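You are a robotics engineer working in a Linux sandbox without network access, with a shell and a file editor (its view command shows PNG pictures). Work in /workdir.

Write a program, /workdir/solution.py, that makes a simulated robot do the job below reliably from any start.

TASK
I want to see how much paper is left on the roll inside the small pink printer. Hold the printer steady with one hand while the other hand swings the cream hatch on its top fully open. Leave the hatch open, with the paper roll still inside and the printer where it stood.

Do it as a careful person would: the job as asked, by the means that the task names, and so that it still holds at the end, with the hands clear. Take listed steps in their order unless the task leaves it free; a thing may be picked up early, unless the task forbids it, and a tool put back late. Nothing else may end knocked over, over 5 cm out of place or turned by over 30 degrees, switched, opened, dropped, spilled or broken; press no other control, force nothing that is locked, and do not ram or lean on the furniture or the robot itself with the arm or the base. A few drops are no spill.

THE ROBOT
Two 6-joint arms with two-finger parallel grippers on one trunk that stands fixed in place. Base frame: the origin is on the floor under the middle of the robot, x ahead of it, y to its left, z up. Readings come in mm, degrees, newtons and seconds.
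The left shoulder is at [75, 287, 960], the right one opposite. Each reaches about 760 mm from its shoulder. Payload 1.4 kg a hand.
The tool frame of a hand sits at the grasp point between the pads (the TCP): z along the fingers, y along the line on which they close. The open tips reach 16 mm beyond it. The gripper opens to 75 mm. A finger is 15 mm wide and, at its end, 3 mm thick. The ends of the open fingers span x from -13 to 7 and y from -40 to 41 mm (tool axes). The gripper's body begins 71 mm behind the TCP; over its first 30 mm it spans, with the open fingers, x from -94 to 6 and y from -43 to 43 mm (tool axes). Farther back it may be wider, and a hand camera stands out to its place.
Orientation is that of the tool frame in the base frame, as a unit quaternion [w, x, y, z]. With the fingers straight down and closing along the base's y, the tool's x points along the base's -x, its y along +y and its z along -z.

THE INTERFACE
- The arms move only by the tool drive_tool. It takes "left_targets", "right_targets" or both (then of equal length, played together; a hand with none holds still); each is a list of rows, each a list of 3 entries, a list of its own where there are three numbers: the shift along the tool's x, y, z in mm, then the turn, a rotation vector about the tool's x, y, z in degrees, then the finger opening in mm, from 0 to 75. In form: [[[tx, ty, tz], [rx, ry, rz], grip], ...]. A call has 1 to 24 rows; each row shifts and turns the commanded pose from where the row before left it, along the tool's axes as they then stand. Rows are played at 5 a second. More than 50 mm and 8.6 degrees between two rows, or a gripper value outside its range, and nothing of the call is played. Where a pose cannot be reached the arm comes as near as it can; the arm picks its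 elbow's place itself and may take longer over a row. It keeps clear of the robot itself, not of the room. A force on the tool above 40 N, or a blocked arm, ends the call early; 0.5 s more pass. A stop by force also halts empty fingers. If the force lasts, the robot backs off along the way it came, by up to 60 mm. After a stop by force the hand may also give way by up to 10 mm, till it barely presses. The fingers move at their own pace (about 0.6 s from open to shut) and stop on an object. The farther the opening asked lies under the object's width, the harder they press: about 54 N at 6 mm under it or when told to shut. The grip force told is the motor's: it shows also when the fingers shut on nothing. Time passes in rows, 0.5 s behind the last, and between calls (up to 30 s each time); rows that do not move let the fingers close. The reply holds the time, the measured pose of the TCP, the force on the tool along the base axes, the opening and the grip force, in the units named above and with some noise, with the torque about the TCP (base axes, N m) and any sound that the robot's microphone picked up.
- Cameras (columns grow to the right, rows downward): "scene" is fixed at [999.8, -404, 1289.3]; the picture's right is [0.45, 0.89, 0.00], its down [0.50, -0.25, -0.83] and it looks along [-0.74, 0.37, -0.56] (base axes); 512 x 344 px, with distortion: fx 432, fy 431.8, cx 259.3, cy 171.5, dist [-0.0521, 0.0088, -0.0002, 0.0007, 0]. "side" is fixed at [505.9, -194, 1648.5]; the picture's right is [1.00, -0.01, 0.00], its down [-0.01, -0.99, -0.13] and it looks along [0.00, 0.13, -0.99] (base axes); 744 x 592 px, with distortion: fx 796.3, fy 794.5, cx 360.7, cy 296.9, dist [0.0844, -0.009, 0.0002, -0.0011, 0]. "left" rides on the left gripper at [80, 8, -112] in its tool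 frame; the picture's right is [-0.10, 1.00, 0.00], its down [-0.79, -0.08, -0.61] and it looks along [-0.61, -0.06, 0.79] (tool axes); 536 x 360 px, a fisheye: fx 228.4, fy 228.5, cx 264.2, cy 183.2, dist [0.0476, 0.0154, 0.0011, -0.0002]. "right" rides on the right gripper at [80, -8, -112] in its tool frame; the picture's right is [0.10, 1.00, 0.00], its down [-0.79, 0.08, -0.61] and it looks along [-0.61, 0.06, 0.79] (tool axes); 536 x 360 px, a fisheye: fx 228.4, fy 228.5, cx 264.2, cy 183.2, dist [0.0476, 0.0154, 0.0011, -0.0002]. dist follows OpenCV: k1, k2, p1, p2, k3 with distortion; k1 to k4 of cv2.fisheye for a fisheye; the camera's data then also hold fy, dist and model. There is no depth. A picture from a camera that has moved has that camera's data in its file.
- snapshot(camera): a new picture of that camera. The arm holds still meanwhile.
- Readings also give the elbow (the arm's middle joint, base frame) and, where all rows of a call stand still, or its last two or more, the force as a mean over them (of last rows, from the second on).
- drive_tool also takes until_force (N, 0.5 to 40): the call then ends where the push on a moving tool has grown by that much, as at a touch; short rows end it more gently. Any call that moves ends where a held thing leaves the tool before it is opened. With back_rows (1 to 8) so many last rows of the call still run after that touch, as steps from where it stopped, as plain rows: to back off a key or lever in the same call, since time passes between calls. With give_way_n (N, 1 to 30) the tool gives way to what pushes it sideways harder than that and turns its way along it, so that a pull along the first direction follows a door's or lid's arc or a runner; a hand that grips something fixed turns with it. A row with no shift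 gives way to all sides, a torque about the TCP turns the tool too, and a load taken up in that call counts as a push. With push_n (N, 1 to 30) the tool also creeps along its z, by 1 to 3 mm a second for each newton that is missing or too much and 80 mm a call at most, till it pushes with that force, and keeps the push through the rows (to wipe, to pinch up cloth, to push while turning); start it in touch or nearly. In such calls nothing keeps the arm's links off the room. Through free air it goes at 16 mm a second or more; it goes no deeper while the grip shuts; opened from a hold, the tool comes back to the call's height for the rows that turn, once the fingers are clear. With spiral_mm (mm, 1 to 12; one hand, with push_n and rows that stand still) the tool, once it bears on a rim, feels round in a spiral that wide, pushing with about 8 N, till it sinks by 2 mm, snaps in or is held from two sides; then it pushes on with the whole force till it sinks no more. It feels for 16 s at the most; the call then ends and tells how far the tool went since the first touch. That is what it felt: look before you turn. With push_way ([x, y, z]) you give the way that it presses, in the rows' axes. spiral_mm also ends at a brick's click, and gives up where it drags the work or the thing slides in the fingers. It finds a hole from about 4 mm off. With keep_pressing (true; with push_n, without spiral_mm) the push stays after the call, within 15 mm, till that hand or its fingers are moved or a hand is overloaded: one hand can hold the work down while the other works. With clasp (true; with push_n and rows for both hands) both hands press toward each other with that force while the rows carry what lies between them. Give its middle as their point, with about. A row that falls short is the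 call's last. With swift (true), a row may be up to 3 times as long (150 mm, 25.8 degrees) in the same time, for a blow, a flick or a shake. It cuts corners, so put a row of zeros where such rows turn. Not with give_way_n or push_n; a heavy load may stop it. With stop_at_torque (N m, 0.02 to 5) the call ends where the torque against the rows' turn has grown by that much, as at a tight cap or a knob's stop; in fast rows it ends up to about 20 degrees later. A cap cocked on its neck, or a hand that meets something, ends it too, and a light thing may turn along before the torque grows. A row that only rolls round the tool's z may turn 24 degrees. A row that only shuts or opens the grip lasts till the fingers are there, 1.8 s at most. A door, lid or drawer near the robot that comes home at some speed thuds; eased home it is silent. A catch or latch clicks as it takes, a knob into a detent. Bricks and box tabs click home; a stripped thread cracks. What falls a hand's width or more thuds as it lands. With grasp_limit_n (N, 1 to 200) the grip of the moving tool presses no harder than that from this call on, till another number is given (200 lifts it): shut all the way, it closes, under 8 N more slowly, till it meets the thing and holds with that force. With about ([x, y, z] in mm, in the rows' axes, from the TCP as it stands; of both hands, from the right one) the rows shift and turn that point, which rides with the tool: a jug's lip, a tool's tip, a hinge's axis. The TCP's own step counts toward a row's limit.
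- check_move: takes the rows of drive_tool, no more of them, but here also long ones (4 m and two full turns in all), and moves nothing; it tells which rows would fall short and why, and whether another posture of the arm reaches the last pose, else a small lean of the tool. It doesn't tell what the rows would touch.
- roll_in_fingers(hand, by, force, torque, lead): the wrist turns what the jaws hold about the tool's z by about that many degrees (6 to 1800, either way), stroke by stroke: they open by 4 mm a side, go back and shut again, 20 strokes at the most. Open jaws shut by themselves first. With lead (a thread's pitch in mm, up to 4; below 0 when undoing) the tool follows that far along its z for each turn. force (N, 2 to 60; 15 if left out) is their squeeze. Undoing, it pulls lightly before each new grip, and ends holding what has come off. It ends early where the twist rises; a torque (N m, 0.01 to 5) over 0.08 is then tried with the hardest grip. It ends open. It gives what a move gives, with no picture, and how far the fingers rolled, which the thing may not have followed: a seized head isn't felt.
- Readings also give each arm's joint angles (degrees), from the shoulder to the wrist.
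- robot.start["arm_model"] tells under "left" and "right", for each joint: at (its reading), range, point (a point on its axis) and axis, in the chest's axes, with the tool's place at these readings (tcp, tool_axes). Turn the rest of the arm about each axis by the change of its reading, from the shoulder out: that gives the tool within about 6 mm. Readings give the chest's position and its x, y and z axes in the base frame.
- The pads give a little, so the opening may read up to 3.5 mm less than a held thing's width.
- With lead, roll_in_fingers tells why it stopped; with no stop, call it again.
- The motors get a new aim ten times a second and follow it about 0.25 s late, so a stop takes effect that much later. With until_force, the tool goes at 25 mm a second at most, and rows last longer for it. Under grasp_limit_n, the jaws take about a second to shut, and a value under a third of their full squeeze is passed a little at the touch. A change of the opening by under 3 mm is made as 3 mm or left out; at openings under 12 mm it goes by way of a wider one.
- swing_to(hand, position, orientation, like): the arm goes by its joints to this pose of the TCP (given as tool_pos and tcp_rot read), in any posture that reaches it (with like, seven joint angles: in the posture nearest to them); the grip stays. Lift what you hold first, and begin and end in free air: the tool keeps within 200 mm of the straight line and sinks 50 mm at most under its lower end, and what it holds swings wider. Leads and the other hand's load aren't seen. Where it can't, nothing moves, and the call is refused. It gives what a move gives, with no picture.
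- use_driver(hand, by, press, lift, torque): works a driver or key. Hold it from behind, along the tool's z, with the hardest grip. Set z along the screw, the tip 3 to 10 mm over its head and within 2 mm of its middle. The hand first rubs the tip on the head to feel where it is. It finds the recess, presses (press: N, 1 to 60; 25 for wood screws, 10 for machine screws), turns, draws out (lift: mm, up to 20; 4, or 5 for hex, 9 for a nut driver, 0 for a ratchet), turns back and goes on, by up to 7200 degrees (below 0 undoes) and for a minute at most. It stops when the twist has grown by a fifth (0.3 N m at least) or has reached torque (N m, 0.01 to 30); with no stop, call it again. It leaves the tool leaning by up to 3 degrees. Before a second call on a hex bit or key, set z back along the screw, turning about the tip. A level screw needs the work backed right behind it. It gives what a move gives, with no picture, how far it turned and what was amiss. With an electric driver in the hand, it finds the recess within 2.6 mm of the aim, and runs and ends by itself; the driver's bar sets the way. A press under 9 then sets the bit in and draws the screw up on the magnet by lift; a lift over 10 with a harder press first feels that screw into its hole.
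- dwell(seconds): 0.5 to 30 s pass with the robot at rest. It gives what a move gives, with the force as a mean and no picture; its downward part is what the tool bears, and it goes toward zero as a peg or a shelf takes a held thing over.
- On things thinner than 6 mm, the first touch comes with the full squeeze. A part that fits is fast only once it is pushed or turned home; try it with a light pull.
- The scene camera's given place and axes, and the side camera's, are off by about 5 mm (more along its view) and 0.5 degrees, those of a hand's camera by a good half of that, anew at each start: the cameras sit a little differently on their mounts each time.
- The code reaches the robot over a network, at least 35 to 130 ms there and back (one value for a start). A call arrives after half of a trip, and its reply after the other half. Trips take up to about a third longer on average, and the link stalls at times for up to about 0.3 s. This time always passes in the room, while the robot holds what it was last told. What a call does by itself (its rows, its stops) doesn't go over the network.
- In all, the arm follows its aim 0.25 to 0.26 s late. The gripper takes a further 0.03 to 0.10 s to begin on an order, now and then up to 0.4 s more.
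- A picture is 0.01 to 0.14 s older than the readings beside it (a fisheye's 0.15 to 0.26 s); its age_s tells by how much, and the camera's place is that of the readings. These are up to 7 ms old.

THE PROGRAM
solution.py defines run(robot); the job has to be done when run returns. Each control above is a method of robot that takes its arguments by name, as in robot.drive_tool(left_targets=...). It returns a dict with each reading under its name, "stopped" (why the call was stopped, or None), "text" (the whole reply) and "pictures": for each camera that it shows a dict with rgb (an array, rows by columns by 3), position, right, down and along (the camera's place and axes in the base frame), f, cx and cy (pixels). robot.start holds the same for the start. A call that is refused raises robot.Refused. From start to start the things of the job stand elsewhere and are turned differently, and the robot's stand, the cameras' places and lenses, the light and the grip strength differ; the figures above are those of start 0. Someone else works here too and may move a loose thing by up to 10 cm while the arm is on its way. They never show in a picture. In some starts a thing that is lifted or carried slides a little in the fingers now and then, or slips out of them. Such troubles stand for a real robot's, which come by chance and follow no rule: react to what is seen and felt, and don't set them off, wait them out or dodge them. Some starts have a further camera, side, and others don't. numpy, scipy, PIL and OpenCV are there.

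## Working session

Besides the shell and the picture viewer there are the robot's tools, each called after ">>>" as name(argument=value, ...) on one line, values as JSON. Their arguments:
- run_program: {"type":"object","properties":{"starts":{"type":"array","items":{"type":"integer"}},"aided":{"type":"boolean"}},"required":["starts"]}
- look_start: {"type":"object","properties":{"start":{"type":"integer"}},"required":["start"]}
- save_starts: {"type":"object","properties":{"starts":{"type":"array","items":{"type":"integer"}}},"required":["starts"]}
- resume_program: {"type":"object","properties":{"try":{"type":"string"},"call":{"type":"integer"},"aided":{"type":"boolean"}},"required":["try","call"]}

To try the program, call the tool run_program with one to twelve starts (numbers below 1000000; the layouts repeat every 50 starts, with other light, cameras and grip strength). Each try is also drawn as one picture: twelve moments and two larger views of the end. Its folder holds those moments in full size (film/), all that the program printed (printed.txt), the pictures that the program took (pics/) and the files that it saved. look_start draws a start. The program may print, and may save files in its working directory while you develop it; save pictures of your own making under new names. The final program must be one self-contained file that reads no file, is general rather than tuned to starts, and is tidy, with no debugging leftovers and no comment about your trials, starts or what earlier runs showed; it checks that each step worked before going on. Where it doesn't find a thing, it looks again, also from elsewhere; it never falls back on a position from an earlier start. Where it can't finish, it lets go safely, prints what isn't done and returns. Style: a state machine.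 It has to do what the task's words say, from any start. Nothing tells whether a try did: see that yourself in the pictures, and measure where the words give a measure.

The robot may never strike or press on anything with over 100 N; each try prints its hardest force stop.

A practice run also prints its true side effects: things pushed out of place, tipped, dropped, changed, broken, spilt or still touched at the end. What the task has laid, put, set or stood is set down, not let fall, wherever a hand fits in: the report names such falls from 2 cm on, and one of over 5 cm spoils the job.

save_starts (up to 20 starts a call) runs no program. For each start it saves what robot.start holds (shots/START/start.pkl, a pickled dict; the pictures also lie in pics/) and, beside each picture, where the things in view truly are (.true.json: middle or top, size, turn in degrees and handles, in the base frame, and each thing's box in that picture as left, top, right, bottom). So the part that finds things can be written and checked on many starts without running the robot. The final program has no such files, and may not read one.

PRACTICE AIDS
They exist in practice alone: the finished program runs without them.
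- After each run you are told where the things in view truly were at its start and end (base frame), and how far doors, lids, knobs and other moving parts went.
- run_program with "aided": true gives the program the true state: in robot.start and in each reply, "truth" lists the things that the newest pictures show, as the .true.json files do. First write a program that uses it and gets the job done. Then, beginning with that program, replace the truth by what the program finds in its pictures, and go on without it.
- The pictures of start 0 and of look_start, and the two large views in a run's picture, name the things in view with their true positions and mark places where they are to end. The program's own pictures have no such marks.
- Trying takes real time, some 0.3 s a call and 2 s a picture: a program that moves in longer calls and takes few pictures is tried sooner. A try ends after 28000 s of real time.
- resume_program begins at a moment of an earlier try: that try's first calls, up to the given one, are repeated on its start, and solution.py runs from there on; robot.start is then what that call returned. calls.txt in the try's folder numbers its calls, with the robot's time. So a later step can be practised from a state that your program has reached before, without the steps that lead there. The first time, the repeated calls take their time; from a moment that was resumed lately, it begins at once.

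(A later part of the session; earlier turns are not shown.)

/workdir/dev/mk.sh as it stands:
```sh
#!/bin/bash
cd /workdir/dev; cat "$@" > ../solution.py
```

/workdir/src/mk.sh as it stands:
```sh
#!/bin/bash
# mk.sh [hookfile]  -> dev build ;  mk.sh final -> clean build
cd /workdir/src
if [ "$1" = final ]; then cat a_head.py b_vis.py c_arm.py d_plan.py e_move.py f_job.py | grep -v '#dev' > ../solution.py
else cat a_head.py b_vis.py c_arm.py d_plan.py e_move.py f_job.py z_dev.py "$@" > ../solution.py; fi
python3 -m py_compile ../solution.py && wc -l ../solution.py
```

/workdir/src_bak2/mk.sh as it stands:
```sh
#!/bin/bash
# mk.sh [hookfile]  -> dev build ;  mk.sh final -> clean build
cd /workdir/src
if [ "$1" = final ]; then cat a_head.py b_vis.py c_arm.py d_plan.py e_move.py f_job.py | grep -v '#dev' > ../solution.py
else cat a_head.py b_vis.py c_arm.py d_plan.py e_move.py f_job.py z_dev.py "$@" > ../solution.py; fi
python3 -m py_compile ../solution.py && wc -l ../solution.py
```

>>> run_program(starts=[35,36,37,38,39,40,41,42,43,44,45,46])

```text
start 35: the program ran to its end; ended at 8 s after 6 calls; force stops 0; side effects: none; picture: runs/025_start35/film.png
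truly, at the start (base frame, mm): thermal printer middle [592.0, -196.0, 778.0], turned 2.0 degrees; thermal printer lid middle [590.0, -139.0, 805.0], turned to -0.0 degrees (shut 0.0, open 105.0); thermal printer design dial middle [565.0, -210.0, 807.0], turned to -0.0 degrees (shut -45.0, open 45.0); print key middle [593.0, -211.0, 802.0], slid to -0.0 (shut 0.0, open 2.0); thermal printer power switch middle [612.0, -212.0, 805.0], slid to 0.0 (shut 0.0, open 10.0)
truly, at the end (base frame, mm): thermal printer middle [592.0, -196.0, 778.0], turned 2.0 degrees; thermal printer lid middle [590.0, -139.0, 805.0], turned to -0.0 degrees (shut 0.0, open 105.0); thermal printer design dial middle [565.0, -210.0, 807.0], turned to -0.0 degrees (shut -45.0, open 45.0); print key middle [593.0, -211.0, 802.0], slid to -0.0 (shut 0.0, open 2.0); thermal printer power switch middle [612.0, -212.0, 805.0], slid to 0.0 (shut 0.0, open 10.0)
truly, parts that move: thermal printer lid turns from 0 (shut) to 105 (open) degrees: -0 at the start, -0 to -0 on the way, -0 at the end; thermal printer design dial turns from -45 (shut) to 45 (open) degrees: -0 at the start, -0 to -0 on the way, -0 at the end; print key slides from 0 (shut) to 2 (open) mm: -0 at the start, -0 to -0 on the way, -0 at the end; thermal printer power switch slides from 0 (shut) to 10 (open) mm: 0 at the start, 0 to 0 on the way, 0 at the end
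The arms do not both reach the printer.
Not done: the hatch stands at 0 of 105 degrees.

start 36: the program ran to its end; ended at 76 s after 68 calls; force stops 0; side effects: none; picture: runs/025_start36/film.png
truly, at the start (base frame, mm): thermal printer middle [490.0, 136.0, 778.0], turned -132.0 degrees; thermal printer lid middle [533.0, 98.0, 805.0], turned to -0.0 degrees (shut 0.0, open 105.0); thermal printer power switch middle [465.0, 133.0, 805.0], slid to 0.0 (shut 0.0, open 10.0); print key middle [479.0, 146.0, 802.0], slid to -0.0 (shut 0.0, open 2.0); thermal printer design dial middle [499.0, 165.0, 807.0], turned to -0.0 degrees (shut -45.0, open 45.0)
truly, at the end (base frame, mm): thermal printer middle [490.0, 136.0, 778.0], turned -131.0 degrees; thermal printer lid middle [562.0, 74.0, 831.0], turned to 105.0 degrees (shut 0.0, open 105.0); thermal printer design dial middle [499.0, 166.0, 807.0], turned to 0.0 degrees (shut -45.0, open 45.0); thermal printer power switch middle [465.0, 133.0, 805.0], slid to 0.0 (shut 0.0, open 10.0); print key middle [479.0, 146.0, 802.0], slid to -0.0 (shut 0.0, open 2.0); paper roll middle [531.0, 101.0, 779.0], turned -131.0 degrees
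truly, parts that move: thermal printer lid turns from 0 (shut) to 105 (open) degrees: -0 at the start, -0 to 105 on the way, 105 at the end; thermal printer power switch slides from 0 (shut) to 10 (open) mm: 0 at the start, 0 to 0 on the way, 0 at the end; print key slides from 0 (shut) to 2 (open) mm: -0 at the start, -0 to -0 on the way, -0 at the end; thermal printer design dial turns from -45 (shut) to 45 (open) degrees: -0 at the start, -0 to -0 on the way, 0 at the end; october page turns from 0 (shut) to 178 (open) degrees: -0 at the start, -0 to -0 on the way, -0 at the end; blank page turns from 0 (shut) to 178 (open) degrees: -0 at the start, -0 to -0 on the way, -0 at the end
Done: the hatch is fully open, the roll is inside and the printer is where it stood.

start 37: the program ran to its end; ended at 79 s after 73 calls; force stops 0; side effects: printer is still touched; picture: runs/025_start37/film.png
truly, at the start (base frame, mm): thermal printer middle [538.0, 88.0, 778.0], turned 84.0 degrees; thermal printer lid middle [481.0, 94.0, 805.0], turned to -0.0 degrees (shut 0.0, open 105.0); thermal printer power switch middle [557.0, 105.0, 805.0], slid to 0.0 (shut 0.0, open 10.0); print key middle [553.0, 86.0, 802.0], slid to -0.0 (shut 0.0, open 2.0); thermal printer design dial middle [548.0, 59.0, 807.0], turned to -0.0 degrees (shut -45.0, open 45.0); striped planet sticker middle [671.0, 379.0, 766.0], turned -90.0 degrees; coral sunburst sticker middle [669.0, 405.0, 766.0], turned -90.0 degrees; slim teal star sticker middle [690.0, 392.0, 766.0], turned -90.0 degrees; purple-ink brush pen middle [728.0, 192.0, 761.0], turned -1.0 degrees
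truly, at the end (base frame, mm): thermal printer middle [538.0, 88.0, 778.0], turned 84.0 degrees; thermal printer lid middle [443.0, 98.0, 831.0], turned to 105.0 degrees (shut 0.0, open 105.0); thermal printer power switch middle [557.0, 105.0, 805.0], slid to 0.0 (shut 0.0, open 10.0); print key middle [553.0, 87.0, 802.0], slid to -0.0 (shut 0.0, open 2.0); paper roll middle [484.0, 94.0, 779.0], turned 84.0 degrees; thermal printer design dial middle [548.0, 59.0, 807.0], turned to 0.0 degrees (shut -45.0, open 45.0); purple pen cap middle [701.0, 38.0, 755.0], turned 32.0 degrees; purple-ink brush pen middle [728.0, 192.0, 761.0], turned -1.0 degrees; pencil middle [710.0, -50.0, 754.0], turned -12.0 degrees; october page middle [755.0, 279.0, 757.0], turned to -0.0 degrees (shut 0.0, open 178.0); blank page middle [755.0, 279.0, 756.0], turned to -0.0 degrees (shut 0.0, open 178.0); bullet journal middle [755.0, 280.0, 753.0], turned -90.0 degrees; magenta gel pen cap middle [808.0, 153.0, 885.0], turned 67.0 degrees; magenta gel pen middle [818.0, 154.0, 827.0], turned 67.0 degrees; striped planet sticker middle [671.0, 379.0, 766.0], turned -90.0 degrees; black fineliner cap middle [819.0, 129.0, 879.0], turned 64.0 degrees
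truly, parts that move: thermal printer lid turns from 0 (shut) to 105 (open) degrees: -0 at the start, -0 to 105 on the way, 105 at the end; thermal printer power switch slides from 0 (shut) to 10 (open) mm: 0 at the start, 0 to 0 on the way, 0 at the end; print key slides from 0 (shut) to 2 (open) mm: -0 at the start, -0 to -0 on the way, -0 at the end; thermal printer design dial turns from -45 (shut) to 45 (open) degrees: -0 at the start, -0 to -0 on the way, 0 at the end; october page turns from 0 (shut) to 178 (open) degrees: -0 at the start, -0 to -0 on the way, -0 at the end; blank page turns from 0 (shut) to 178 (open) degrees: -0 at the start, -0 to -0 on the way, -0 at the end
Step withdraw failed: a move of the right arm ended early: right hand out of reach, approached as far as the arm can.
Step withdraw failed: a move of the right arm ended early: right hand out of reach, approached as far as the arm can.
Step withdraw failed: a move of the right arm ended early: right hand out of reach, approached as far as the arm can.
Step withdraw failed: a move of the right arm ended early: right hand out of reach, approached as far as the arm can.
Step withdraw failed: a move of the right arm ended early: right hand out of reach, approached as far as the arm can.
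Step withdraw failed: a move of the right arm ended early: right hand out of reach, approached as far as the arm can.
Step withdraw failed: a move of the right arm ended early: right hand out of reach, approached as far as the arm can.
Step withdraw failed: a move of the right arm ended early: right hand out of reach, approached as far as the arm can.
Not done: the hatch was not seen open.

start 38: the program ran to its end; ended at 135 s after 121 calls; force stops 0; side effects: none; picture: runs/025_start38/film.png
truly, at the start (base frame, mm): thermal printer middle [619.0, 33.0, 778.0], turned -60.0 degrees; thermal printer lid middle [668.0, 61.0, 805.0], turned to -0.0 degrees (shut 0.0, open 105.0); thermal printer design dial middle [594.0, 51.0, 807.0], turned to -0.0 degrees (shut -45.0, open 45.0); thermal printer power switch middle [613.0, 8.0, 805.0], slid to 0.0 (shut 0.0, open 10.0); print key middle [606.0, 26.0, 802.0], slid to -0.0 (shut 0.0, open 2.0)
truly, at the end (base frame, mm): thermal printer middle [618.0, 32.0, 778.0], turned -61.0 degrees; thermal printer lid middle [702.0, 78.0, 831.0], turned to 105.0 degrees (shut 0.0, open 105.0)
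truly, parts that move: thermal printer lid turns from 0 (shut) to 105 (open) degrees: -0 at the start, -0 to 105 on the way, 105 at the end; thermal printer design dial turns from -45 (shut) to 45 (open) degrees: -0 at the start, -0 to -0 on the way, -0 at the end; thermal printer power switch slides from 0 (shut) to 10 (open) mm: 0 at the start, 0 to 0 on the way, 0 at the end; print key slides from 0 (shut) to 2 (open) mm: -0 at the start, -0 to -0 on the way, -0 at the end; october page turns from 0 (shut) to 178 (open) degrees: -0 at the start, -0 to -0 on the way, -0 at the end
Done: the hatch is fully open, the roll is inside and the printer is where it stood.

start 39: the program ran to its end; ended at 78 s after 74 calls; force stops 0; side effects: none; picture: runs/025_start39/film.png
truly, at the start (base frame, mm): thermal printer middle [564.0, 21.0, 778.0], turned 30.0 degrees; thermal printer lid middle [536.0, 70.0, 805.0], turned to -0.0 degrees (shut 0.0, open 105.0); thermal printer design dial middle [546.0, -5.0, 807.0], turned to -0.0 degrees (shut -45.0, open 45.0); print key middle [571.0, 8.0, 802.0], slid to -0.0 (shut 0.0, open 2.0); thermal printer power switch middle [589.0, 15.0, 805.0], slid to 0.0 (shut 0.0, open 10.0)
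truly, at the end (base frame, mm): thermal printer middle [564.0, 21.0, 778.0], turned 30.0 degrees; thermal printer lid middle [517.0, 103.0, 831.0], turned to 105.0 degrees (shut 0.0, open 105.0); paper roll middle [537.0, 67.0, 779.0], turned 30.0 degrees
truly, parts that move: thermal printer lid turns from 0 (shut) to 105 (open) degrees: -0 at the start, -0 to 105 on the way, 105 at the end; thermal printer design dial turns from -45 (shut) to 45 (open) degrees: -0 at the start, -0 to -0 on the way, -0 at the end; print key slides from 0 (shut) to 2 (open) mm: -0 at the start, -0 to -0 on the way, -0 at the end; thermal printer power switch slides from 0 (shut) to 10 (open) mm: 0 at the start, 0 to 0 on the way, 0 at the end; october page turns from 0 (shut) to 178 (open) degrees: -0 at the start, -0 to -0 on the way, -0 at the end; blank page turns from 0 (shut) to 178 (open) degrees: -0 at the start, -0 to -0 on the way, -0 at the end
Done: the hatch is fully open, the roll is inside and the printer is where it stood.

start 40: the program ran to its end; ended at 132 s after 110 calls; force stops 0; side effects: none; picture: runs/025_start40/film.png
truly, at the start (base frame, mm): thermal printer middle [570.0, -13.0, 778.0], turned -68.0 degrees; thermal printer lid middle [623.0, 9.0, 805.0], turned to -0.0 degrees (shut 0.0, open 105.0); thermal printer power switch middle [562.0, -37.0, 805.0], slid to 0.0 (shut 0.0, open 10.0); thermal printer design dial middle [547.0, 8.0, 807.0], turned to -0.0 degrees (shut -45.0, open 45.0); print key middle [556.0, -18.0, 802.0], slid to -0.0 (shut 0.0, open 2.0)
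truly, at the end (base frame, mm): thermal printer middle [569.0, -17.0, 778.0], turned -70.0 degrees; thermal printer lid middle [659.0, 15.0, 831.0], turned to 105.0 degrees (shut 0.0, open 105.0); thermal printer power switch middle [560.0, -40.0, 805.0], slid to 0.0 (shut 0.0, open 10.0); print key middle [555.0, -22.0, 802.0], slid to -0.0 (shut 0.0, open 2.0)
truly, parts that move: thermal printer lid turns from 0 (shut) to 105 (open) degrees: -0 at the start, -0 to 105 on the way, 105 at the end; thermal printer power switch slides from 0 (shut) to 10 (open) mm: 0 at the start, 0 to 0 on the way, 0 at the end; thermal printer design dial turns from -45 (shut) to 45 (open) degrees: -0 at the start, -0 to -0 on the way, -0 at the end; print key slides from 0 (shut) to 2 (open) mm: -0 at the start, -0 to -0 on the way, -0 at the end; october page turns from 0 (shut) to 178 (open) degrees: -0 at the start, -0 to -0 on the way, -0 at the end; tracker page turns from 0 (shut) to 124 (open) degrees: -0.3 at the start, -0.3 to -0.3 on the way, -0.3 at the end; tracker page fold turns from 0 (shut) to 60 (open) degrees: 0 at the start, 0 to 0 on the way, 0 at the end; tracker page fold turns from 0 (shut) to 60 (open) degrees: -0.6 at the start, -0.6 to -0.6 on the way, -0.6 at the end
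Step unlatch failed: a move of the right arm ended early: stopped in row 2 (right hand): the held thing left the tool; the commanded pose is now the measured one.
Done: the hatch is fully open, the roll is inside and the printer is where it stood.

start 41: the program ran to its end; ended at 148 s after 139 calls; force stops 0; side effects: none; picture: runs/025_start41/film.png
truly, at the start (base frame, mm): thermal printer middle [494.0, 101.0, 778.0], turned -60.0 degrees; thermal printer lid middle [543.0, 129.0, 805.0], turned to -0.0 degrees (shut 0.0, open 105.0); thermal printer design dial middle [468.0, 119.0, 807.0], turned to -0.0 degrees (shut -45.0, open 45.0); print key middle [481.0, 94.0, 802.0], slid to -0.0 (shut 0.0, open 2.0); thermal printer power switch middle [488.0, 76.0, 805.0], slid to 0.0 (shut 0.0, open 10.0)
truly, at the end (base frame, mm): thermal printer middle [493.0, 101.0, 778.0], turned -60.0 degrees; thermal printer lid middle [576.0, 148.0, 831.0], turned to 105.0 degrees (shut 0.0, open 105.0); thermal printer design dial middle [468.0, 119.0, 807.0], turned to 0.0 degrees (shut -45.0, open 45.0); print key middle [480.0, 94.0, 802.0], slid to -0.0 (shut 0.0, open 2.0); thermal printer power switch middle [488.0, 76.0, 805.0], slid to 0.0 (shut 0.0, open 10.0); paper roll middle [540.0, 127.0, 779.0], turned -60.0 degrees
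truly, parts that move: thermal printer lid turns from 0 (shut) to 105 (open) degrees: -0 at the start, -0 to 105 on the way, 105 at the end; thermal printer design dial turns from -45 (shut) to 45 (open) degrees: -0 at the start, -0 to -0 on the way, 0 at the end; print key slides from 0 (shut) to 2 (open) mm: -0 at the start, -0 to -0 on the way, -0 at the end; thermal printer power switch slides from 0 (shut) to 10 (open) mm: 0 at the start, 0 to 0 on the way, 0 at the end; october page turns from 0 (shut) to 178 (open) degrees: -0 at the start, -0 to -0 on the way, -0 at the end; blank page turns from 0 (shut) to 178 (open) degrees: -0 at the start, -0 to -0 on the way, -0 at the end
Step swing failed: a move of the left arm ended early: stopped in row 7 (left hand): the held thing left the tool; the commanded pose is now the measured one.
Done: the hatch is fully open, the roll is inside and the printer is where it stood.

start 42: the program ran to its end; ended at 76 s after 69 calls; force stops 0; side effects: none; picture: runs/025_start42/film.png
truly, at the start (base frame, mm): thermal printer middle [448.0, -89.0, 778.0], turned -44.0 degrees; thermal printer lid middle [487.0, -48.0, 805.0], turned to -0.0 degrees (shut 0.0, open 105.0); thermal printer design dial middle [418.0, -79.0, 807.0], turned to -0.0 degrees (shut -45.0, open 45.0); print key middle [437.0, -100.0, 802.0], slid to -0.0 (shut 0.0, open 2.0); thermal printer power switch middle [449.0, -115.0, 805.0], slid to 0.0 (shut 0.0, open 10.0)
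truly, at the end (base frame, mm): thermal printer middle [449.0, -91.0, 778.0], turned -45.0 degrees; thermal printer lid middle [516.0, -23.0, 831.0], turned to 104.8 degrees (shut 0.0, open 105.0); thermal printer power switch middle [451.0, -116.0, 805.0], slid to 0.0 (shut 0.0, open 10.0); print key middle [439.0, -101.0, 802.0], slid to -0.0 (shut 0.0, open 2.0); thermal printer design dial middle [420.0, -80.0, 807.0], turned to 0.0 degrees (shut -45.0, open 45.0); paper roll middle [487.0, -53.0, 779.0], turned -45.0 degrees; coral sunburst sticker middle [669.0, 305.0, 766.0], turned -90.0 degrees; striped planet sticker middle [671.0, 279.0, 766.0], turned -90.0 degrees
truly, parts that move: thermal printer lid turns from 0 (shut) to 105 (open) degrees: -0 at the start, -0 to 105 on the way, 104.8 at the end; thermal printer design dial turns from -45 (shut) to 45 (open) degrees: -0 at the start, -0 to -0 on the way, 0 at the end; print key slides from 0 (shut) to 2 (open) mm: -0 at the start, -0 to -0 on the way, -0 at the end; thermal printer power switch slides from 0 (shut) to 10 (open) mm: 0 at the start, 0 to 0 on the way, 0 at the end; october page turns from 0 (shut) to 178 (open) degrees: -0 at the start, -0 to -0 on the way, -0 at the end; blank page turns from 0 (shut) to 178 (open) degrees: -0 at the start, -0 to -0 on the way, -0 at the end
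Done: the hatch is fully open, the roll is inside and the printer is where it stood.

start 43: the program ran to its end; ended at 95 s after 97 calls; force stops 0; side effects: none; picture: runs/025_start43/film.png
truly, at the start (base frame, mm): thermal printer middle [547.0, -26.0, 778.0], turned -122.0 degrees; thermal printer lid middle [596.0, -56.0, 805.0], turned to -0.0 degrees (shut 0.0, open 105.0); thermal printer power switch middle [523.0, -34.0, 805.0], slid to 0.0 (shut 0.0, open 10.0); print key middle [534.0, -19.0, 802.0], slid to -0.0 (shut 0.0, open 2.0); thermal printer design dial middle [551.0, 4.0, 807.0], turned to -0.0 degrees (shut -45.0, open 45.0)
truly, at the end (base frame, mm): thermal printer middle [547.0, -25.0, 778.0], turned -121.0 degrees; thermal printer lid middle [629.0, -73.0, 831.0], turned to 105.0 degrees (shut 0.0, open 105.0); thermal printer power switch middle [522.0, -32.0, 805.0], slid to 0.0 (shut 0.0, open 10.0); print key middle [534.0, -17.0, 802.0], slid to -0.0 (shut 0.0, open 2.0)
truly, parts that move: thermal printer lid turns from 0 (shut) to 105 (open) degrees: -0 at the start, -0 to 105 on the way, 105 at the end; thermal printer power switch slides from 0 (shut) to 10 (open) mm: 0 at the start, 0 to 0 on the way, 0 at the end; print key slides from 0 (shut) to 2 (open) mm: -0 at the start, -0 to -0 on the way, -0 at the end; thermal printer design dial turns from -45 (shut) to 45 (open) degrees: -0 at the start, -0 to -0 on the way, -0 at the end
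Done: the hatch is fully open, the roll is inside and the printer is where it stood.

start 44: the program ran to its end; ended at 77 s after 69 calls; force stops 0; side effects: none; picture: runs/025_start44/film.png
truly, at the start (base frame, mm): thermal printer middle [508.0, -94.0, 778.0], turned -36.0 degrees; thermal printer lid middle [541.0, -48.0, 805.0], turned to -0.0 degrees (shut 0.0, open 105.0); thermal printer design dial middle [477.0, -88.0, 807.0], turned to -0.0 degrees (shut -45.0, open 45.0); print key middle [499.0, -106.0, 802.0], slid to -0.0 (shut 0.0, open 2.0); thermal printer power switch middle [513.0, -119.0, 805.0], slid to 0.0 (shut 0.0, open 10.0)
truly, at the end (base frame, mm): thermal printer middle [508.0, -96.0, 778.0], turned -37.0 degrees; thermal printer lid middle [566.0, -20.0, 831.0], turned to 105.0 degrees (shut 0.0, open 105.0); thermal printer design dial middle [478.0, -89.0, 807.0], turned to 0.0 degrees (shut -45.0, open 45.0); thermal printer power switch middle [513.0, -121.0, 805.0], slid to 0.0 (shut 0.0, open 10.0); print key middle [499.0, -108.0, 802.0], slid to -0.0 (shut 0.0, open 2.0); paper roll middle [541.0, -53.0, 779.0], turned -37.0 degrees
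truly, parts that move: thermal printer lid turns from 0 (shut) to 105 (open) degrees: -0 at the start, -0 to 105 on the way, 105 at the end; thermal printer design dial turns from -45 (shut) to 45 (open) degrees: -0 at the start, -0 to -0 on the way, 0 at the end; print key slides from 0 (shut) to 2 (open) mm: -0 at the start, -0 to -0 on the way, -0 at the end; thermal printer power switch slides from 0 (shut) to 10 (open) mm: 0 at the start, 0 to 0 on the way, 0 at the end; october page turns from 0 (shut) to 178 (open) degrees: -0 at the start, -0 to -0 on the way, -0 at the end; blank page turns from 0 (shut) to 178 (open) degrees: -0 at the start, -0 to -0 on the way, -0 at the end
Done: the hatch is fully open, the roll is inside and the printer is where it stood.

start 45: the program ran to its end; ended at 89 s after 82 calls; force stops 0; side effects: none; picture: runs/025_start45/film.png
truly, at the start (base frame, mm): thermal printer middle [537.0, -95.0, 778.0], turned 173.0 degrees; thermal printer lid middle [531.0, -152.0, 805.0], turned to -0.0 degrees (shut 0.0, open 105.0); thermal printer power switch middle [520.0, -76.0, 805.0], slid to 0.0 (shut 0.0, open 10.0); print key middle [539.0, -80.0, 802.0], slid to -0.0 (shut 0.0, open 2.0); thermal printer design dial middle [566.0, -86.0, 807.0], turned to -0.0 degrees (shut -45.0, open 45.0)
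truly, at the end (base frame, mm): thermal printer middle [537.0, -95.0, 778.0], turned 174.0 degrees; thermal printer lid middle [526.0, -190.0, 831.0], turned to 105.0 degrees (shut 0.0, open 105.0); paper roll middle [531.0, -149.0, 779.0], turned 173.0 degrees; thermal printer power switch middle [520.0, -76.0, 805.0], slid to 0.0 (shut 0.0, open 10.0); print key middle [539.0, -80.0, 802.0], slid to -0.0 (shut 0.0, open 2.0); thermal printer design dial middle [566.0, -86.0, 807.0], turned to 0.0 degrees (shut -45.0, open 45.0)
truly, parts that move: thermal printer lid turns from 0 (shut) to 105 (open) degrees: -0 at the start, -0 to 105 on the way, 105 at the end; thermal printer power switch slides from 0 (shut) to 10 (open) mm: 0 at the start, 0 to 0 on the way, 0 at the end; print key slides from 0 (shut) to 2 (open) mm: -0 at the start, -0 to -0 on the way, -0 at the end; thermal printer design dial turns from -45 (shut) to 45 (open) degrees: -0 at the start, -0 to -0 on the way, 0 at the end
Done: the hatch is fully open, the roll is inside and the printer is where it stood.

start 46: the program ran to its end; ended at 89 s after 76 calls; force stops 0; side effects: none; picture: runs/025_start46/film.png
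truly, at the start (base frame, mm): thermal printer middle [417.0, 32.0, 778.0], turned -1.0 degrees; thermal printer lid middle [417.0, 89.0, 805.0], turned to -0.0 degrees (shut 0.0, open 105.0); thermal printer design dial middle [389.0, 19.0, 807.0], turned to -0.0 degrees (shut -45.0, open 45.0); print key middle [416.0, 17.0, 802.0], slid to -0.0 (shut 0.0, open 2.0); thermal printer power switch middle [435.0, 15.0, 805.0], slid to 0.0 (shut 0.0, open 10.0); striped planet sticker middle [671.0, 329.0, 766.0], turned -90.0 degrees; purple-ink brush pen middle [728.0, 142.0, 761.0], turned -1.0 degrees
truly, at the end (base frame, mm): thermal printer middle [417.0, 32.0, 778.0], turned -1.0 degrees; thermal printer lid middle [418.0, 127.0, 831.0], turned to 105.0 degrees (shut 0.0, open 105.0); paper roll middle [417.0, 86.0, 779.0], turned -1.0 degrees; thermal printer design dial middle [389.0, 19.0, 807.0], turned to -0.0 degrees (shut -45.0, open 45.0); print key middle [417.0, 17.0, 802.0], slid to -0.0 (shut 0.0, open 2.0); thermal printer power switch middle [435.0, 15.0, 805.0], slid to 0.0 (shut 0.0, open 10.0)
truly, parts that move: thermal printer lid turns from 0 (shut) to 105 (open) degrees: -0 at the start, -0 to 105 on the way, 105 at the end; thermal printer design dial turns from -45 (shut) to 45 (open) degrees: -0 at the start, -0 to -0 on the way, -0 at the end; print key slides from 0 (shut) to 2 (open) mm: -0 at the start, -0 to -0 on the way, -0 at the end; thermal printer power switch slides from 0 (shut) to 10 (open) mm: 0 at the start, 0 to 0 on the way, 0 at the end; october page turns from 0 (shut) to 178 (open) degrees: -0 at the start, -0 to -0 on the way, -0 at the end; blank page turns from 0 (shut) to 178 (open) degrees: -0 at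 the start, -0 to -0 on the way, -0 at the end; tracker page turns from 0 (shut) to 124 (open) degrees: -0.3 at the start, -0.3 to -0.3 on the way, -0.3 at the end; tracker page fold turns from 0 (shut) to 60 (open) degrees: 0 at the start, -0.6 to 0 on the way, -0.6 at the end
Done: the hatch is fully open, the roll is inside and the printer is where it stood.
```

View /workdir/runs/025_start37/film.png

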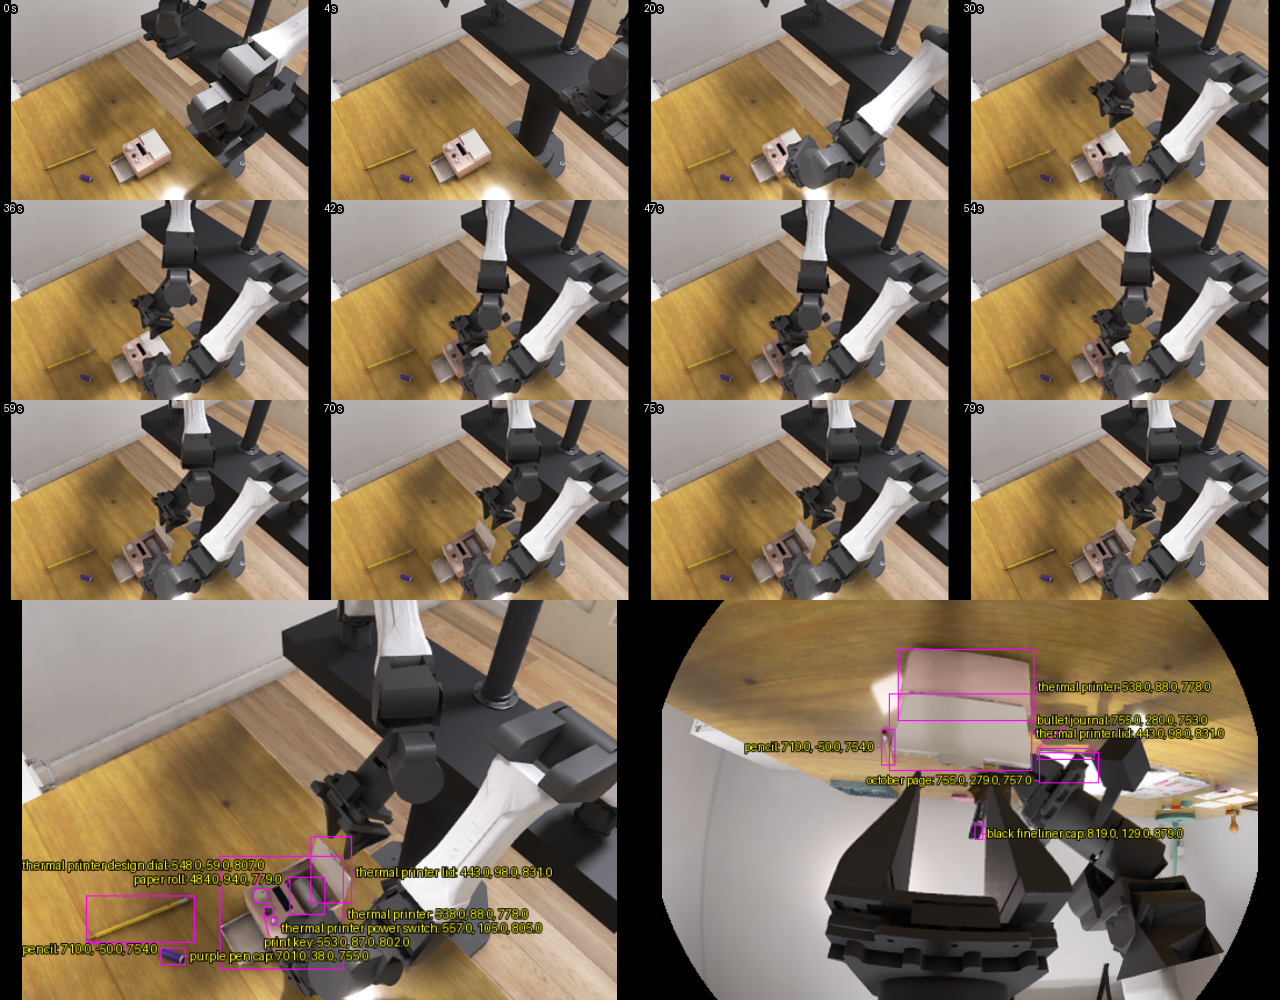

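View /workdir/runs/025_start35/film.png

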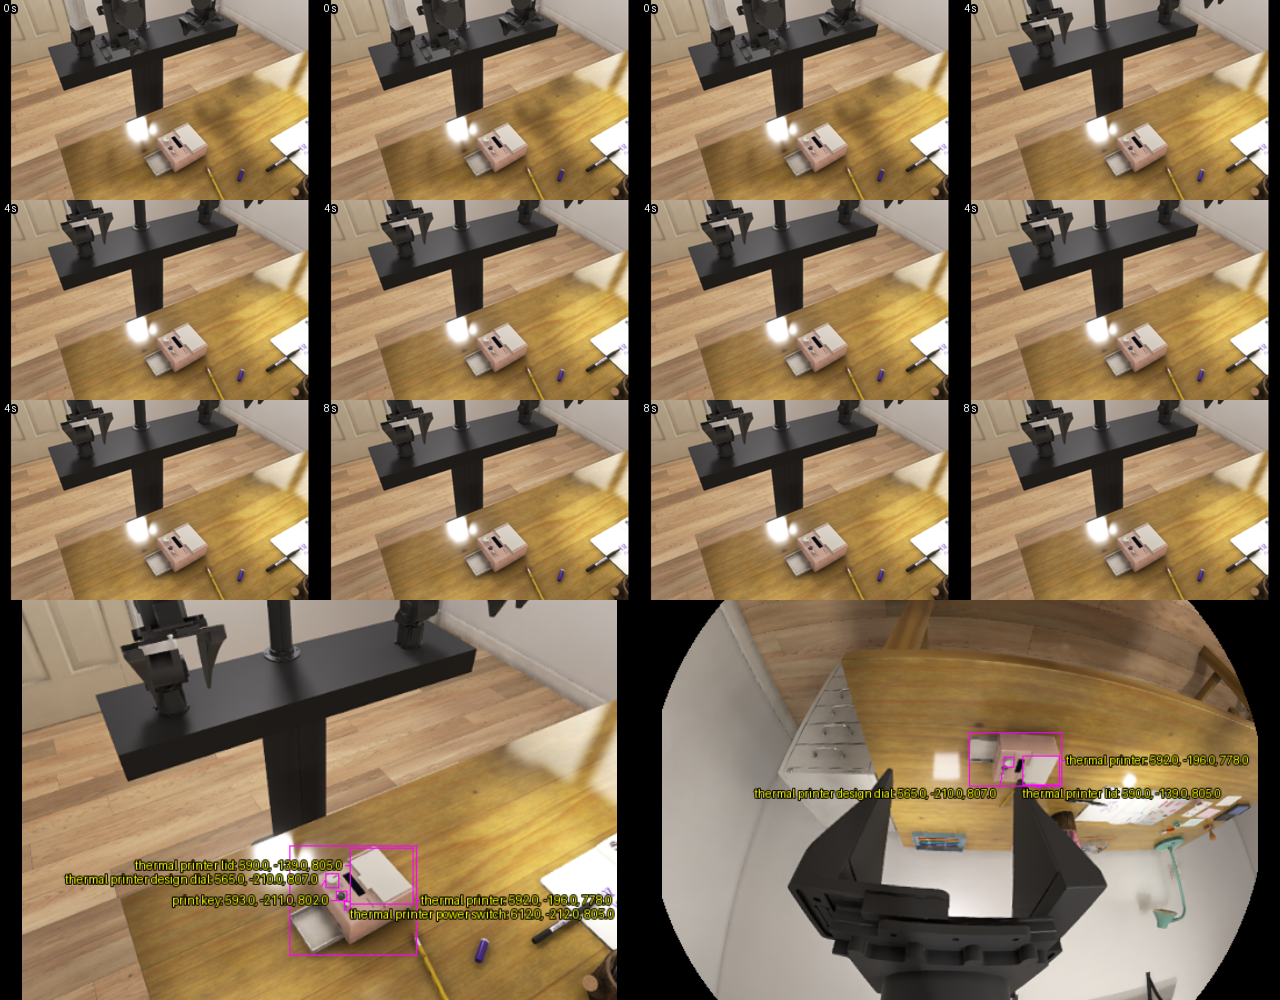

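```bash
cd /workdir; tail -22 runs/025_start37/calls.txt; cat src/z_dev.py; cat src/x3.py; cat dev/tplan.py; ls shots | tr '\n' ' '
```

```text
52 59.1 s drive_tool
53 59.9 s drive_tool
54 60.7 s drive_tool
55 61.9 s drive_tool
56 63.1 s drive_tool
57 64.3 s drive_tool
58 65.7 s drive_tool
59 67.2 s drive_tool
60 68.0 s drive_tool
61 68.8 s drive_tool
62 69.6 s drive_tool
63 70.4 s drive_tool
64 71.2 s drive_tool
65 72.0 s drive_tool
66 72.9 s drive_tool
67 73.7 s drive_tool
68 74.5 s drive_tool
69 75.3 s drive_tool
70 76.1 s drive_tool
71 77.0 s drive_tool
72 77.8 s drive_tool
73 78.6 s drive_tool


import pickle, time
np.set_printoptions(suppress=True, precision=1, linewidth=200)
class Dev:
    best={}
    def wrap(s, robot):
        s.robot=robot; s.start=robot.start; s.Refused=robot.Refused; s.n=0; s.f=open('log.txt','w',buffering=1); s.views=[]; s.T={}; s.upd(robot.start); s.reads=[]; s.job=None
        s.T0=dict(s.T); s.aided=bool(s.T); s.seen=set()
        if OPT.get('noside'):
            s.start=dict(s.start); s.start['pictures']={k:v for k,v in s.start['pictures'].items() if k!='side'}
        return s
    def upd(s,r):
        t=r.get('truth')
        if isinstance(t,dict): t=t.get('things',t)
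        if t: s.T.update({x['name']:x for x in t})
    def say(s,*a): print(*a,file=s.f)
    def drive_tool(s,**k):
        r=s.robot.drive_tool(**k); s.n+=1; s.reads.append((s.n,{a:b for a,b in r.items() if a not in('pictures','truth','text')}))
        extra=[l for l in r['text'].split('\n') if not l.startswith(('clock','left_','right_','left joints','right joints','chest','stops so far'))]
        if extra: s.say('   !! #%d'%s.n,extra)
        return r
    def swing_to(s,**k):
        r=s.robot.swing_to(**k); s.n+=1; s.reads.append((s.n,{a:b for a,b in r.items() if a not in('pictures','truth','text')})); return r
    def snapshot(s,**k):
        r=s.robot.snapshot(**k); s.n+=1; s.upd(r); return r
    def truth(s):
        p=s.T.get('thermal printer',{}); p0=s.T0.get('thermal printer'); return 'lid %s d %s %d %d'%(s.T.get('thermal printer lid',{}).get('now'),np.subtract(p['centre'],p0['centre']).astype(int),p['yaw']-p0['yaw'],p['tilt']) if p else ''
    def view(s,c,v):
        j=s.job; import copy; d=dict(v.__dict__); d['image']=np.clip(v.image+.5,0,255).astype(np.uint8); d['pose']=(v.pose.R,v.pose.p)
        pr=j.rig.hands[c].printer if c in j.rig.hands else j.printer
        s.views.append(dict(n=s.n,cam=c,view=d,balls=j.rig.balls(),printer=pr and (pr.R,pr.p),T=dict(s.T),angle=j.angle))
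    def force(s,h):
        t=STIFFNESS*np.radians(h.command-h.q); w=1/np.array([.5,.7,.7,.15,.1,.1])
        return h.printer.R.T@np.linalg.lstsq(h.arm.levers(h.q)*w[:,None],t*w,rcond=None)[0]
    def look(s,h,pr,q):
        s.say('   #%d look'%s.n,h.side[0],'%.2f'%q,'d',h.printer.into(pr.out(TOP_MIDDLE))-TOP_MIDDLE,'%.0f'%np.linalg.norm(rotvec(h.printer.R.T@pr.R)),'toe',pr.into(h.arm.hand(h.posture).out(TOE)))
    def plan(s,p): p and s.say('   plan',p.opener.side,*p.way.pose.args,p.way.end,s.best[p.score])
    def pull(s,j,F):
        a=j.tab_angle(); t=''
        if 0<F<12 and a<8: return
        if s.aided: j.rig.view('scene'); t=s.truth()
        x=j.opener.local.out(j.grip)
        s.say('   #%d pull'%s.n,F,'ang %.1f r %.1f x %.1f'%(a,np.linalg.norm((x-HINGE)[1:]),x[0]),'F',s.force(j.opener).round(),'w',j.opener.width,'| H',s.force(j.holder).round(),t)
    def allcams(s,j):
        for c in [*j.rig.fixed_cameras,'left','right']: j.rig.view(c)
        s.say('   #%d cams'%s.n,s.truth())
    def hook(s,name,j):
        if name in HOOKS: HOOKS[name](j)
    def save(s):
        s.say('clock',s.reads[-1][1]['clock'],'calls',s.n); pickle.dump(dict(views=s.views,reads=s.reads),open('log.pkl','wb'))
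DEV=Dev(); HOOKS={}; OPT={}
def _run(job):
    DEV.job=job
    try: job.run()
    except Exception:
        import traceback; DEV.say(traceback.format_exc()); print('CRASH')
    DEV.save()
DEV.run=_run

import sys,time,os
from types import SimpleNamespace as NS
from common import load,frame
for f in ('a_head','c_arm','d_plan','z_dev'): exec(open(f'/workdir/src/{f}.py').read())
np.set_printoptions(precision=0)
st,_=load(0); arms=[Arm(st,h) for h in ('left','right')]; A=float(os.environ.get('A',0))
for s in list(map(int,sys.argv[1:])) or range(35):
    if s<35: o,P=frame(load(s)[1]); pr=Frame(P,o); name=s
    else:
        g=np.random.default_rng(s); v=g.uniform([425,-190,0],[630,190,360]); pr=Frame(turn(Z,v[2]),[v[0],v[1],750]); name='%d%s'%(s,v)
    t=time.time(); p=make_plan([NS(arm=a,printer=pr) for a in arms],A,[]); t=time.time()-t
    if p is None: print(name,None); continue
    w=p.way; arm=p.opener.arm; q0=np.array([arm.joints(pr@w.pose(a)) for a in (A,w.end)])
    hv=gap(arm.balls(arm.joints(pr@hover(w.pose(A))),40),p.holder.arm.balls(p.holder.arm.joints(pr@p.hold),0))
    ha=p.holder.arm; qh=ha.joints(pr@p.hold); rest=arm.joints(Frame(aim(0,20),arm.base+[260,20*np.sign(arm.base[1]),70]))
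    tr=gap(arm.balls(np.linspace(rest,arm.joints(pr@hover(w.start)),12)[:9],40),ha.balls(qh,0)).min()
    cr=(arm.skeleton(q0[0])[1][4]-ha.skeleton(qh)[1][4])[1]*np.sign(arm.base[1])
    print('tr%d cr%d'%(tr,cr),' '.join(' '.join(map(str,(name,arm.side[0],*w.pose.args,int(w.end),'sl',int(arm.slack(q0).min()),'S',int(arm.strength(q0[0],pr.R@pull_way(w.start))),'hv',int(hv),DEV.best[p.score]))).replace('.','').replace('clear','c').replace('room','r').replace('slack','s').replace('margin','m').replace('apart','a').split()),flush=True)
0 1 10 11 12 13 14 15 16 17 18 19 2 20 21 22 23 24 25 26 27 28 29 3 30 31 32 33 34 4 5 6 7 8 9 
```

```bash
cd /workdir; cp -r src src_bak3; cd src; ./mk.sh x3.py; cat ../dev/common.py | head -30
```

```text
1353 ../solution.py
import pickle, json, glob, os, numpy as np, cv2
def load(s):
    st=pickle.load(open(f'/workdir/shots/{s}/start.pkl','rb'))
    T={}
    for f in glob.glob(f'/workdir/shots/{s}/pics/*.true.json'):
        for t in json.load(open(f))['things']: T[t['name']]=t
    return st,T
def project(cam,P):
    P=np.asarray(P,float)-np.asarray(cam['position'])
    x=P@np.asarray(cam['right']);y=P@np.asarray(cam['down']);z=P@np.asarray(cam['along'])
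    d=cam.get('dist'); fy=cam.get('fy',cam['f'])
    if cam.get('model')=='fisheye':
        r=np.hypot(x,y); th=np.arctan2(r,z); t2=th*th
        td=th*(1+t2*(d[0]+t2*(d[1]+t2*(d[2]+t2*d[3]))))
        s=td/np.maximum(r,1e-9); u=x*s; v=y*s
    else:
        a=x/z;b=y/z;r2=a*a+b*b
        k=1+r2*(d[0]+r2*(d[1]+r2*d[4]))
        u=a*k+2*d[2]*a*b+d[3]*(r2+2*a*a); v=b*k+d[2]*(r2+2*b*b)+2*d[3]*a*b
    return np.stack([cam['f']*u+cam['cx'],fy*v+cam['cy']],-1)
def frame(T):
    p=T['thermal printer']; a=np.radians(p['yaw'])
    R=np.array([[np.cos(a),-np.sin(a),0],[np.sin(a),np.cos(a),0],[0,0,1]])
    o=np.array([p['centre'][0],p['centre'][1],p['foot_top_z'][0]])
    return o,R
def loadpic(path):
    cam=json.load(open(path.replace('.png','.json')))
    cam['rgb']=cv2.imread(path)[...,::-1].copy()
    for k in ('position','right','down','along','dist'): cam[k]=np.array(cam[k],float)
    return cam
```

>>> run_program(starts=[37], aided=true)

```text
start 37: the program ran to its end; ended at 84 s after 87 calls; force stops 0; side effects: printer is still touched; picture: runs/026_start37/film.png
truly, at the start (base frame, mm): thermal printer middle [538.0, 88.0, 778.0], turned 84.0 degrees; thermal printer lid middle [481.0, 94.0, 805.0], turned to -0.0 degrees (shut 0.0, open 105.0); thermal printer power switch middle [557.0, 105.0, 805.0], slid to 0.0 (shut 0.0, open 10.0); print key middle [553.0, 86.0, 802.0], slid to -0.0 (shut 0.0, open 2.0); thermal printer design dial middle [548.0, 59.0, 807.0], turned to -0.0 degrees (shut -45.0, open 45.0); striped planet sticker middle [671.0, 379.0, 766.0], turned -90.0 degrees; coral sunburst sticker middle [669.0, 405.0, 766.0], turned -90.0 degrees; slim teal star sticker middle [690.0, 392.0, 766.0], turned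 -90.0 degrees; purple-ink brush pen middle [728.0, 192.0, 761.0], turned -1.0 degrees
truly, at the end (base frame, mm): thermal printer middle [538.0, 88.0, 778.0], turned 84.0 degrees; thermal printer lid middle [443.0, 98.0, 831.0], turned to 105.0 degrees (shut 0.0, open 105.0); thermal printer power switch middle [557.0, 105.0, 805.0], slid to -0.0 (shut 0.0, open 10.0); print key middle [553.0, 87.0, 802.0], slid to -0.0 (shut 0.0, open 2.0); paper roll middle [484.0, 94.0, 779.0], turned 84.0 degrees; thermal printer design dial middle [548.0, 59.0, 807.0], turned to 0.0 degrees (shut -45.0, open 45.0); purple pen cap middle [701.0, 38.0, 755.0], turned 32.0 degrees; purple-ink brush pen middle [728.0, 192.0, 761.0], turned -1.0 degrees; pencil middle [710.0, -50.0, 754.0], turned -12.0 degrees; october page middle [755.0, 279.0, 757.0], turned to -0.0 degrees (shut 0.0, open 178.0); blank page middle [755.0, 279.0, 756.0], turned to -0.0 degrees (shut 0.0, open 178.0); bullet journal middle [755.0, 280.0, 753.0], turned -90.0 degrees; magenta gel pen cap middle [808.0, 153.0, 885.0], turned 67.0 degrees; magenta gel pen middle [818.0, 154.0, 827.0], turned 67.0 degrees; striped planet sticker middle [671.0, 379.0, 766.0], turned -90.0 degrees; black fineliner cap middle [819.0, 129.0, 879.0], turned 64.0 degrees
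truly, parts that move: thermal printer lid turns from 0 (shut) to 105 (open) degrees: -0 at the start, -0 to 105 on the way, 105 at the end; thermal printer power switch slides from 0 (shut) to 10 (open) mm: 0 at the start, 0 to 0 on the way, -0 at the end; print key slides from 0 (shut) to 2 (open) mm: -0 at the start, -0 to -0 on the way, -0 at the end; thermal printer design dial turns from -45 (shut) to 45 (open) degrees: -0 at the start, -0 to -0 on the way, 0 at the end; october page turns from 0 (shut) to 178 (open) degrees: -0 at the start, -0 to -0 on the way, -0 at the end; blank page turns from 0 (shut) to 178 (open) degrees: -0 at the start, -0 to -0 on the way, -0 at the end
Step withdraw failed: a move of the right arm ended early: right hand out of reach, approached as far as the arm can.
Step withdraw failed: a move of the right arm ended early: right hand out of reach, approached as far as the arm can.
Step withdraw failed: a move of the right arm ended early: right hand out of reach, approached as far as the arm can.
Step withdraw failed: a move of the right arm ended early: right hand out of reach, approached as far as the arm can.
Step withdraw failed: a move of the right arm ended early: right hand out of reach, approached as far as the arm can.
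Step withdraw failed: a move of the right arm ended early: right hand out of reach, approached as far as the arm can.
Step withdraw failed: a move of the right arm ended early: right hand out of reach, approached as far as the arm can.
Step withdraw failed: a move of the right arm ended early: right hand out of reach, approached as far as the arm can.
Not done: the hatch was not seen open.
```

>>> save_starts(starts=[35,36,37,38,39,40,41,42,43,44,45,46])

```text
shots/35: start.pkl, pics/000_scene.true.json, pics/000_right.true.json, pics/000_left.true.json, pics/000_side.true.json
shots/36: start.pkl, pics/000_scene.true.json, pics/000_right.true.json, pics/000_left.true.json, pics/000_side.true.json
shots/37: start.pkl, pics/000_scene.true.json, pics/000_right.true.json, pics/000_left.true.json, pics/000_side.true.json
shots/38: start.pkl, pics/000_scene.true.json, pics/000_right.true.json, pics/000_left.true.json, pics/000_side.true.json
shots/39: start.pkl, pics/000_scene.true.json, pics/000_right.true.json, pics/000_left.true.json, pics/000_side.true.json
shots/40: start.pkl, pics/000_scene.true.json, pics/000_right.true.json, pics/000_left.true.json, pics/000_side.true.json
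shots/41: start.pkl, pics/000_scene.true.json, pics/000_right.true.json, pics/000_left.true.json, pics/000_side.true.json
shots/42: start.pkl, pics/000_scene.true.json, pics/000_right.true.json, pics/000_left.true.json, pics/000_side.true.json
shots/43: start.pkl, pics/000_scene.true.json, pics/000_right.true.json, pics/000_left.true.json, pics/000_side.true.json
shots/44: start.pkl, pics/000_scene.true.json, pics/000_right.true.json, pics/000_left.true.json, pics/000_side.true.json
shots/45: start.pkl, pics/000_scene.true.json, pics/000_right.true.json, pics/000_left.true.json, pics/000_side.true.json
shots/46: start.pkl, pics/000_scene.true.json, pics/000_right.true.json, pics/000_left.true.json, pics/000_side.true.json
```

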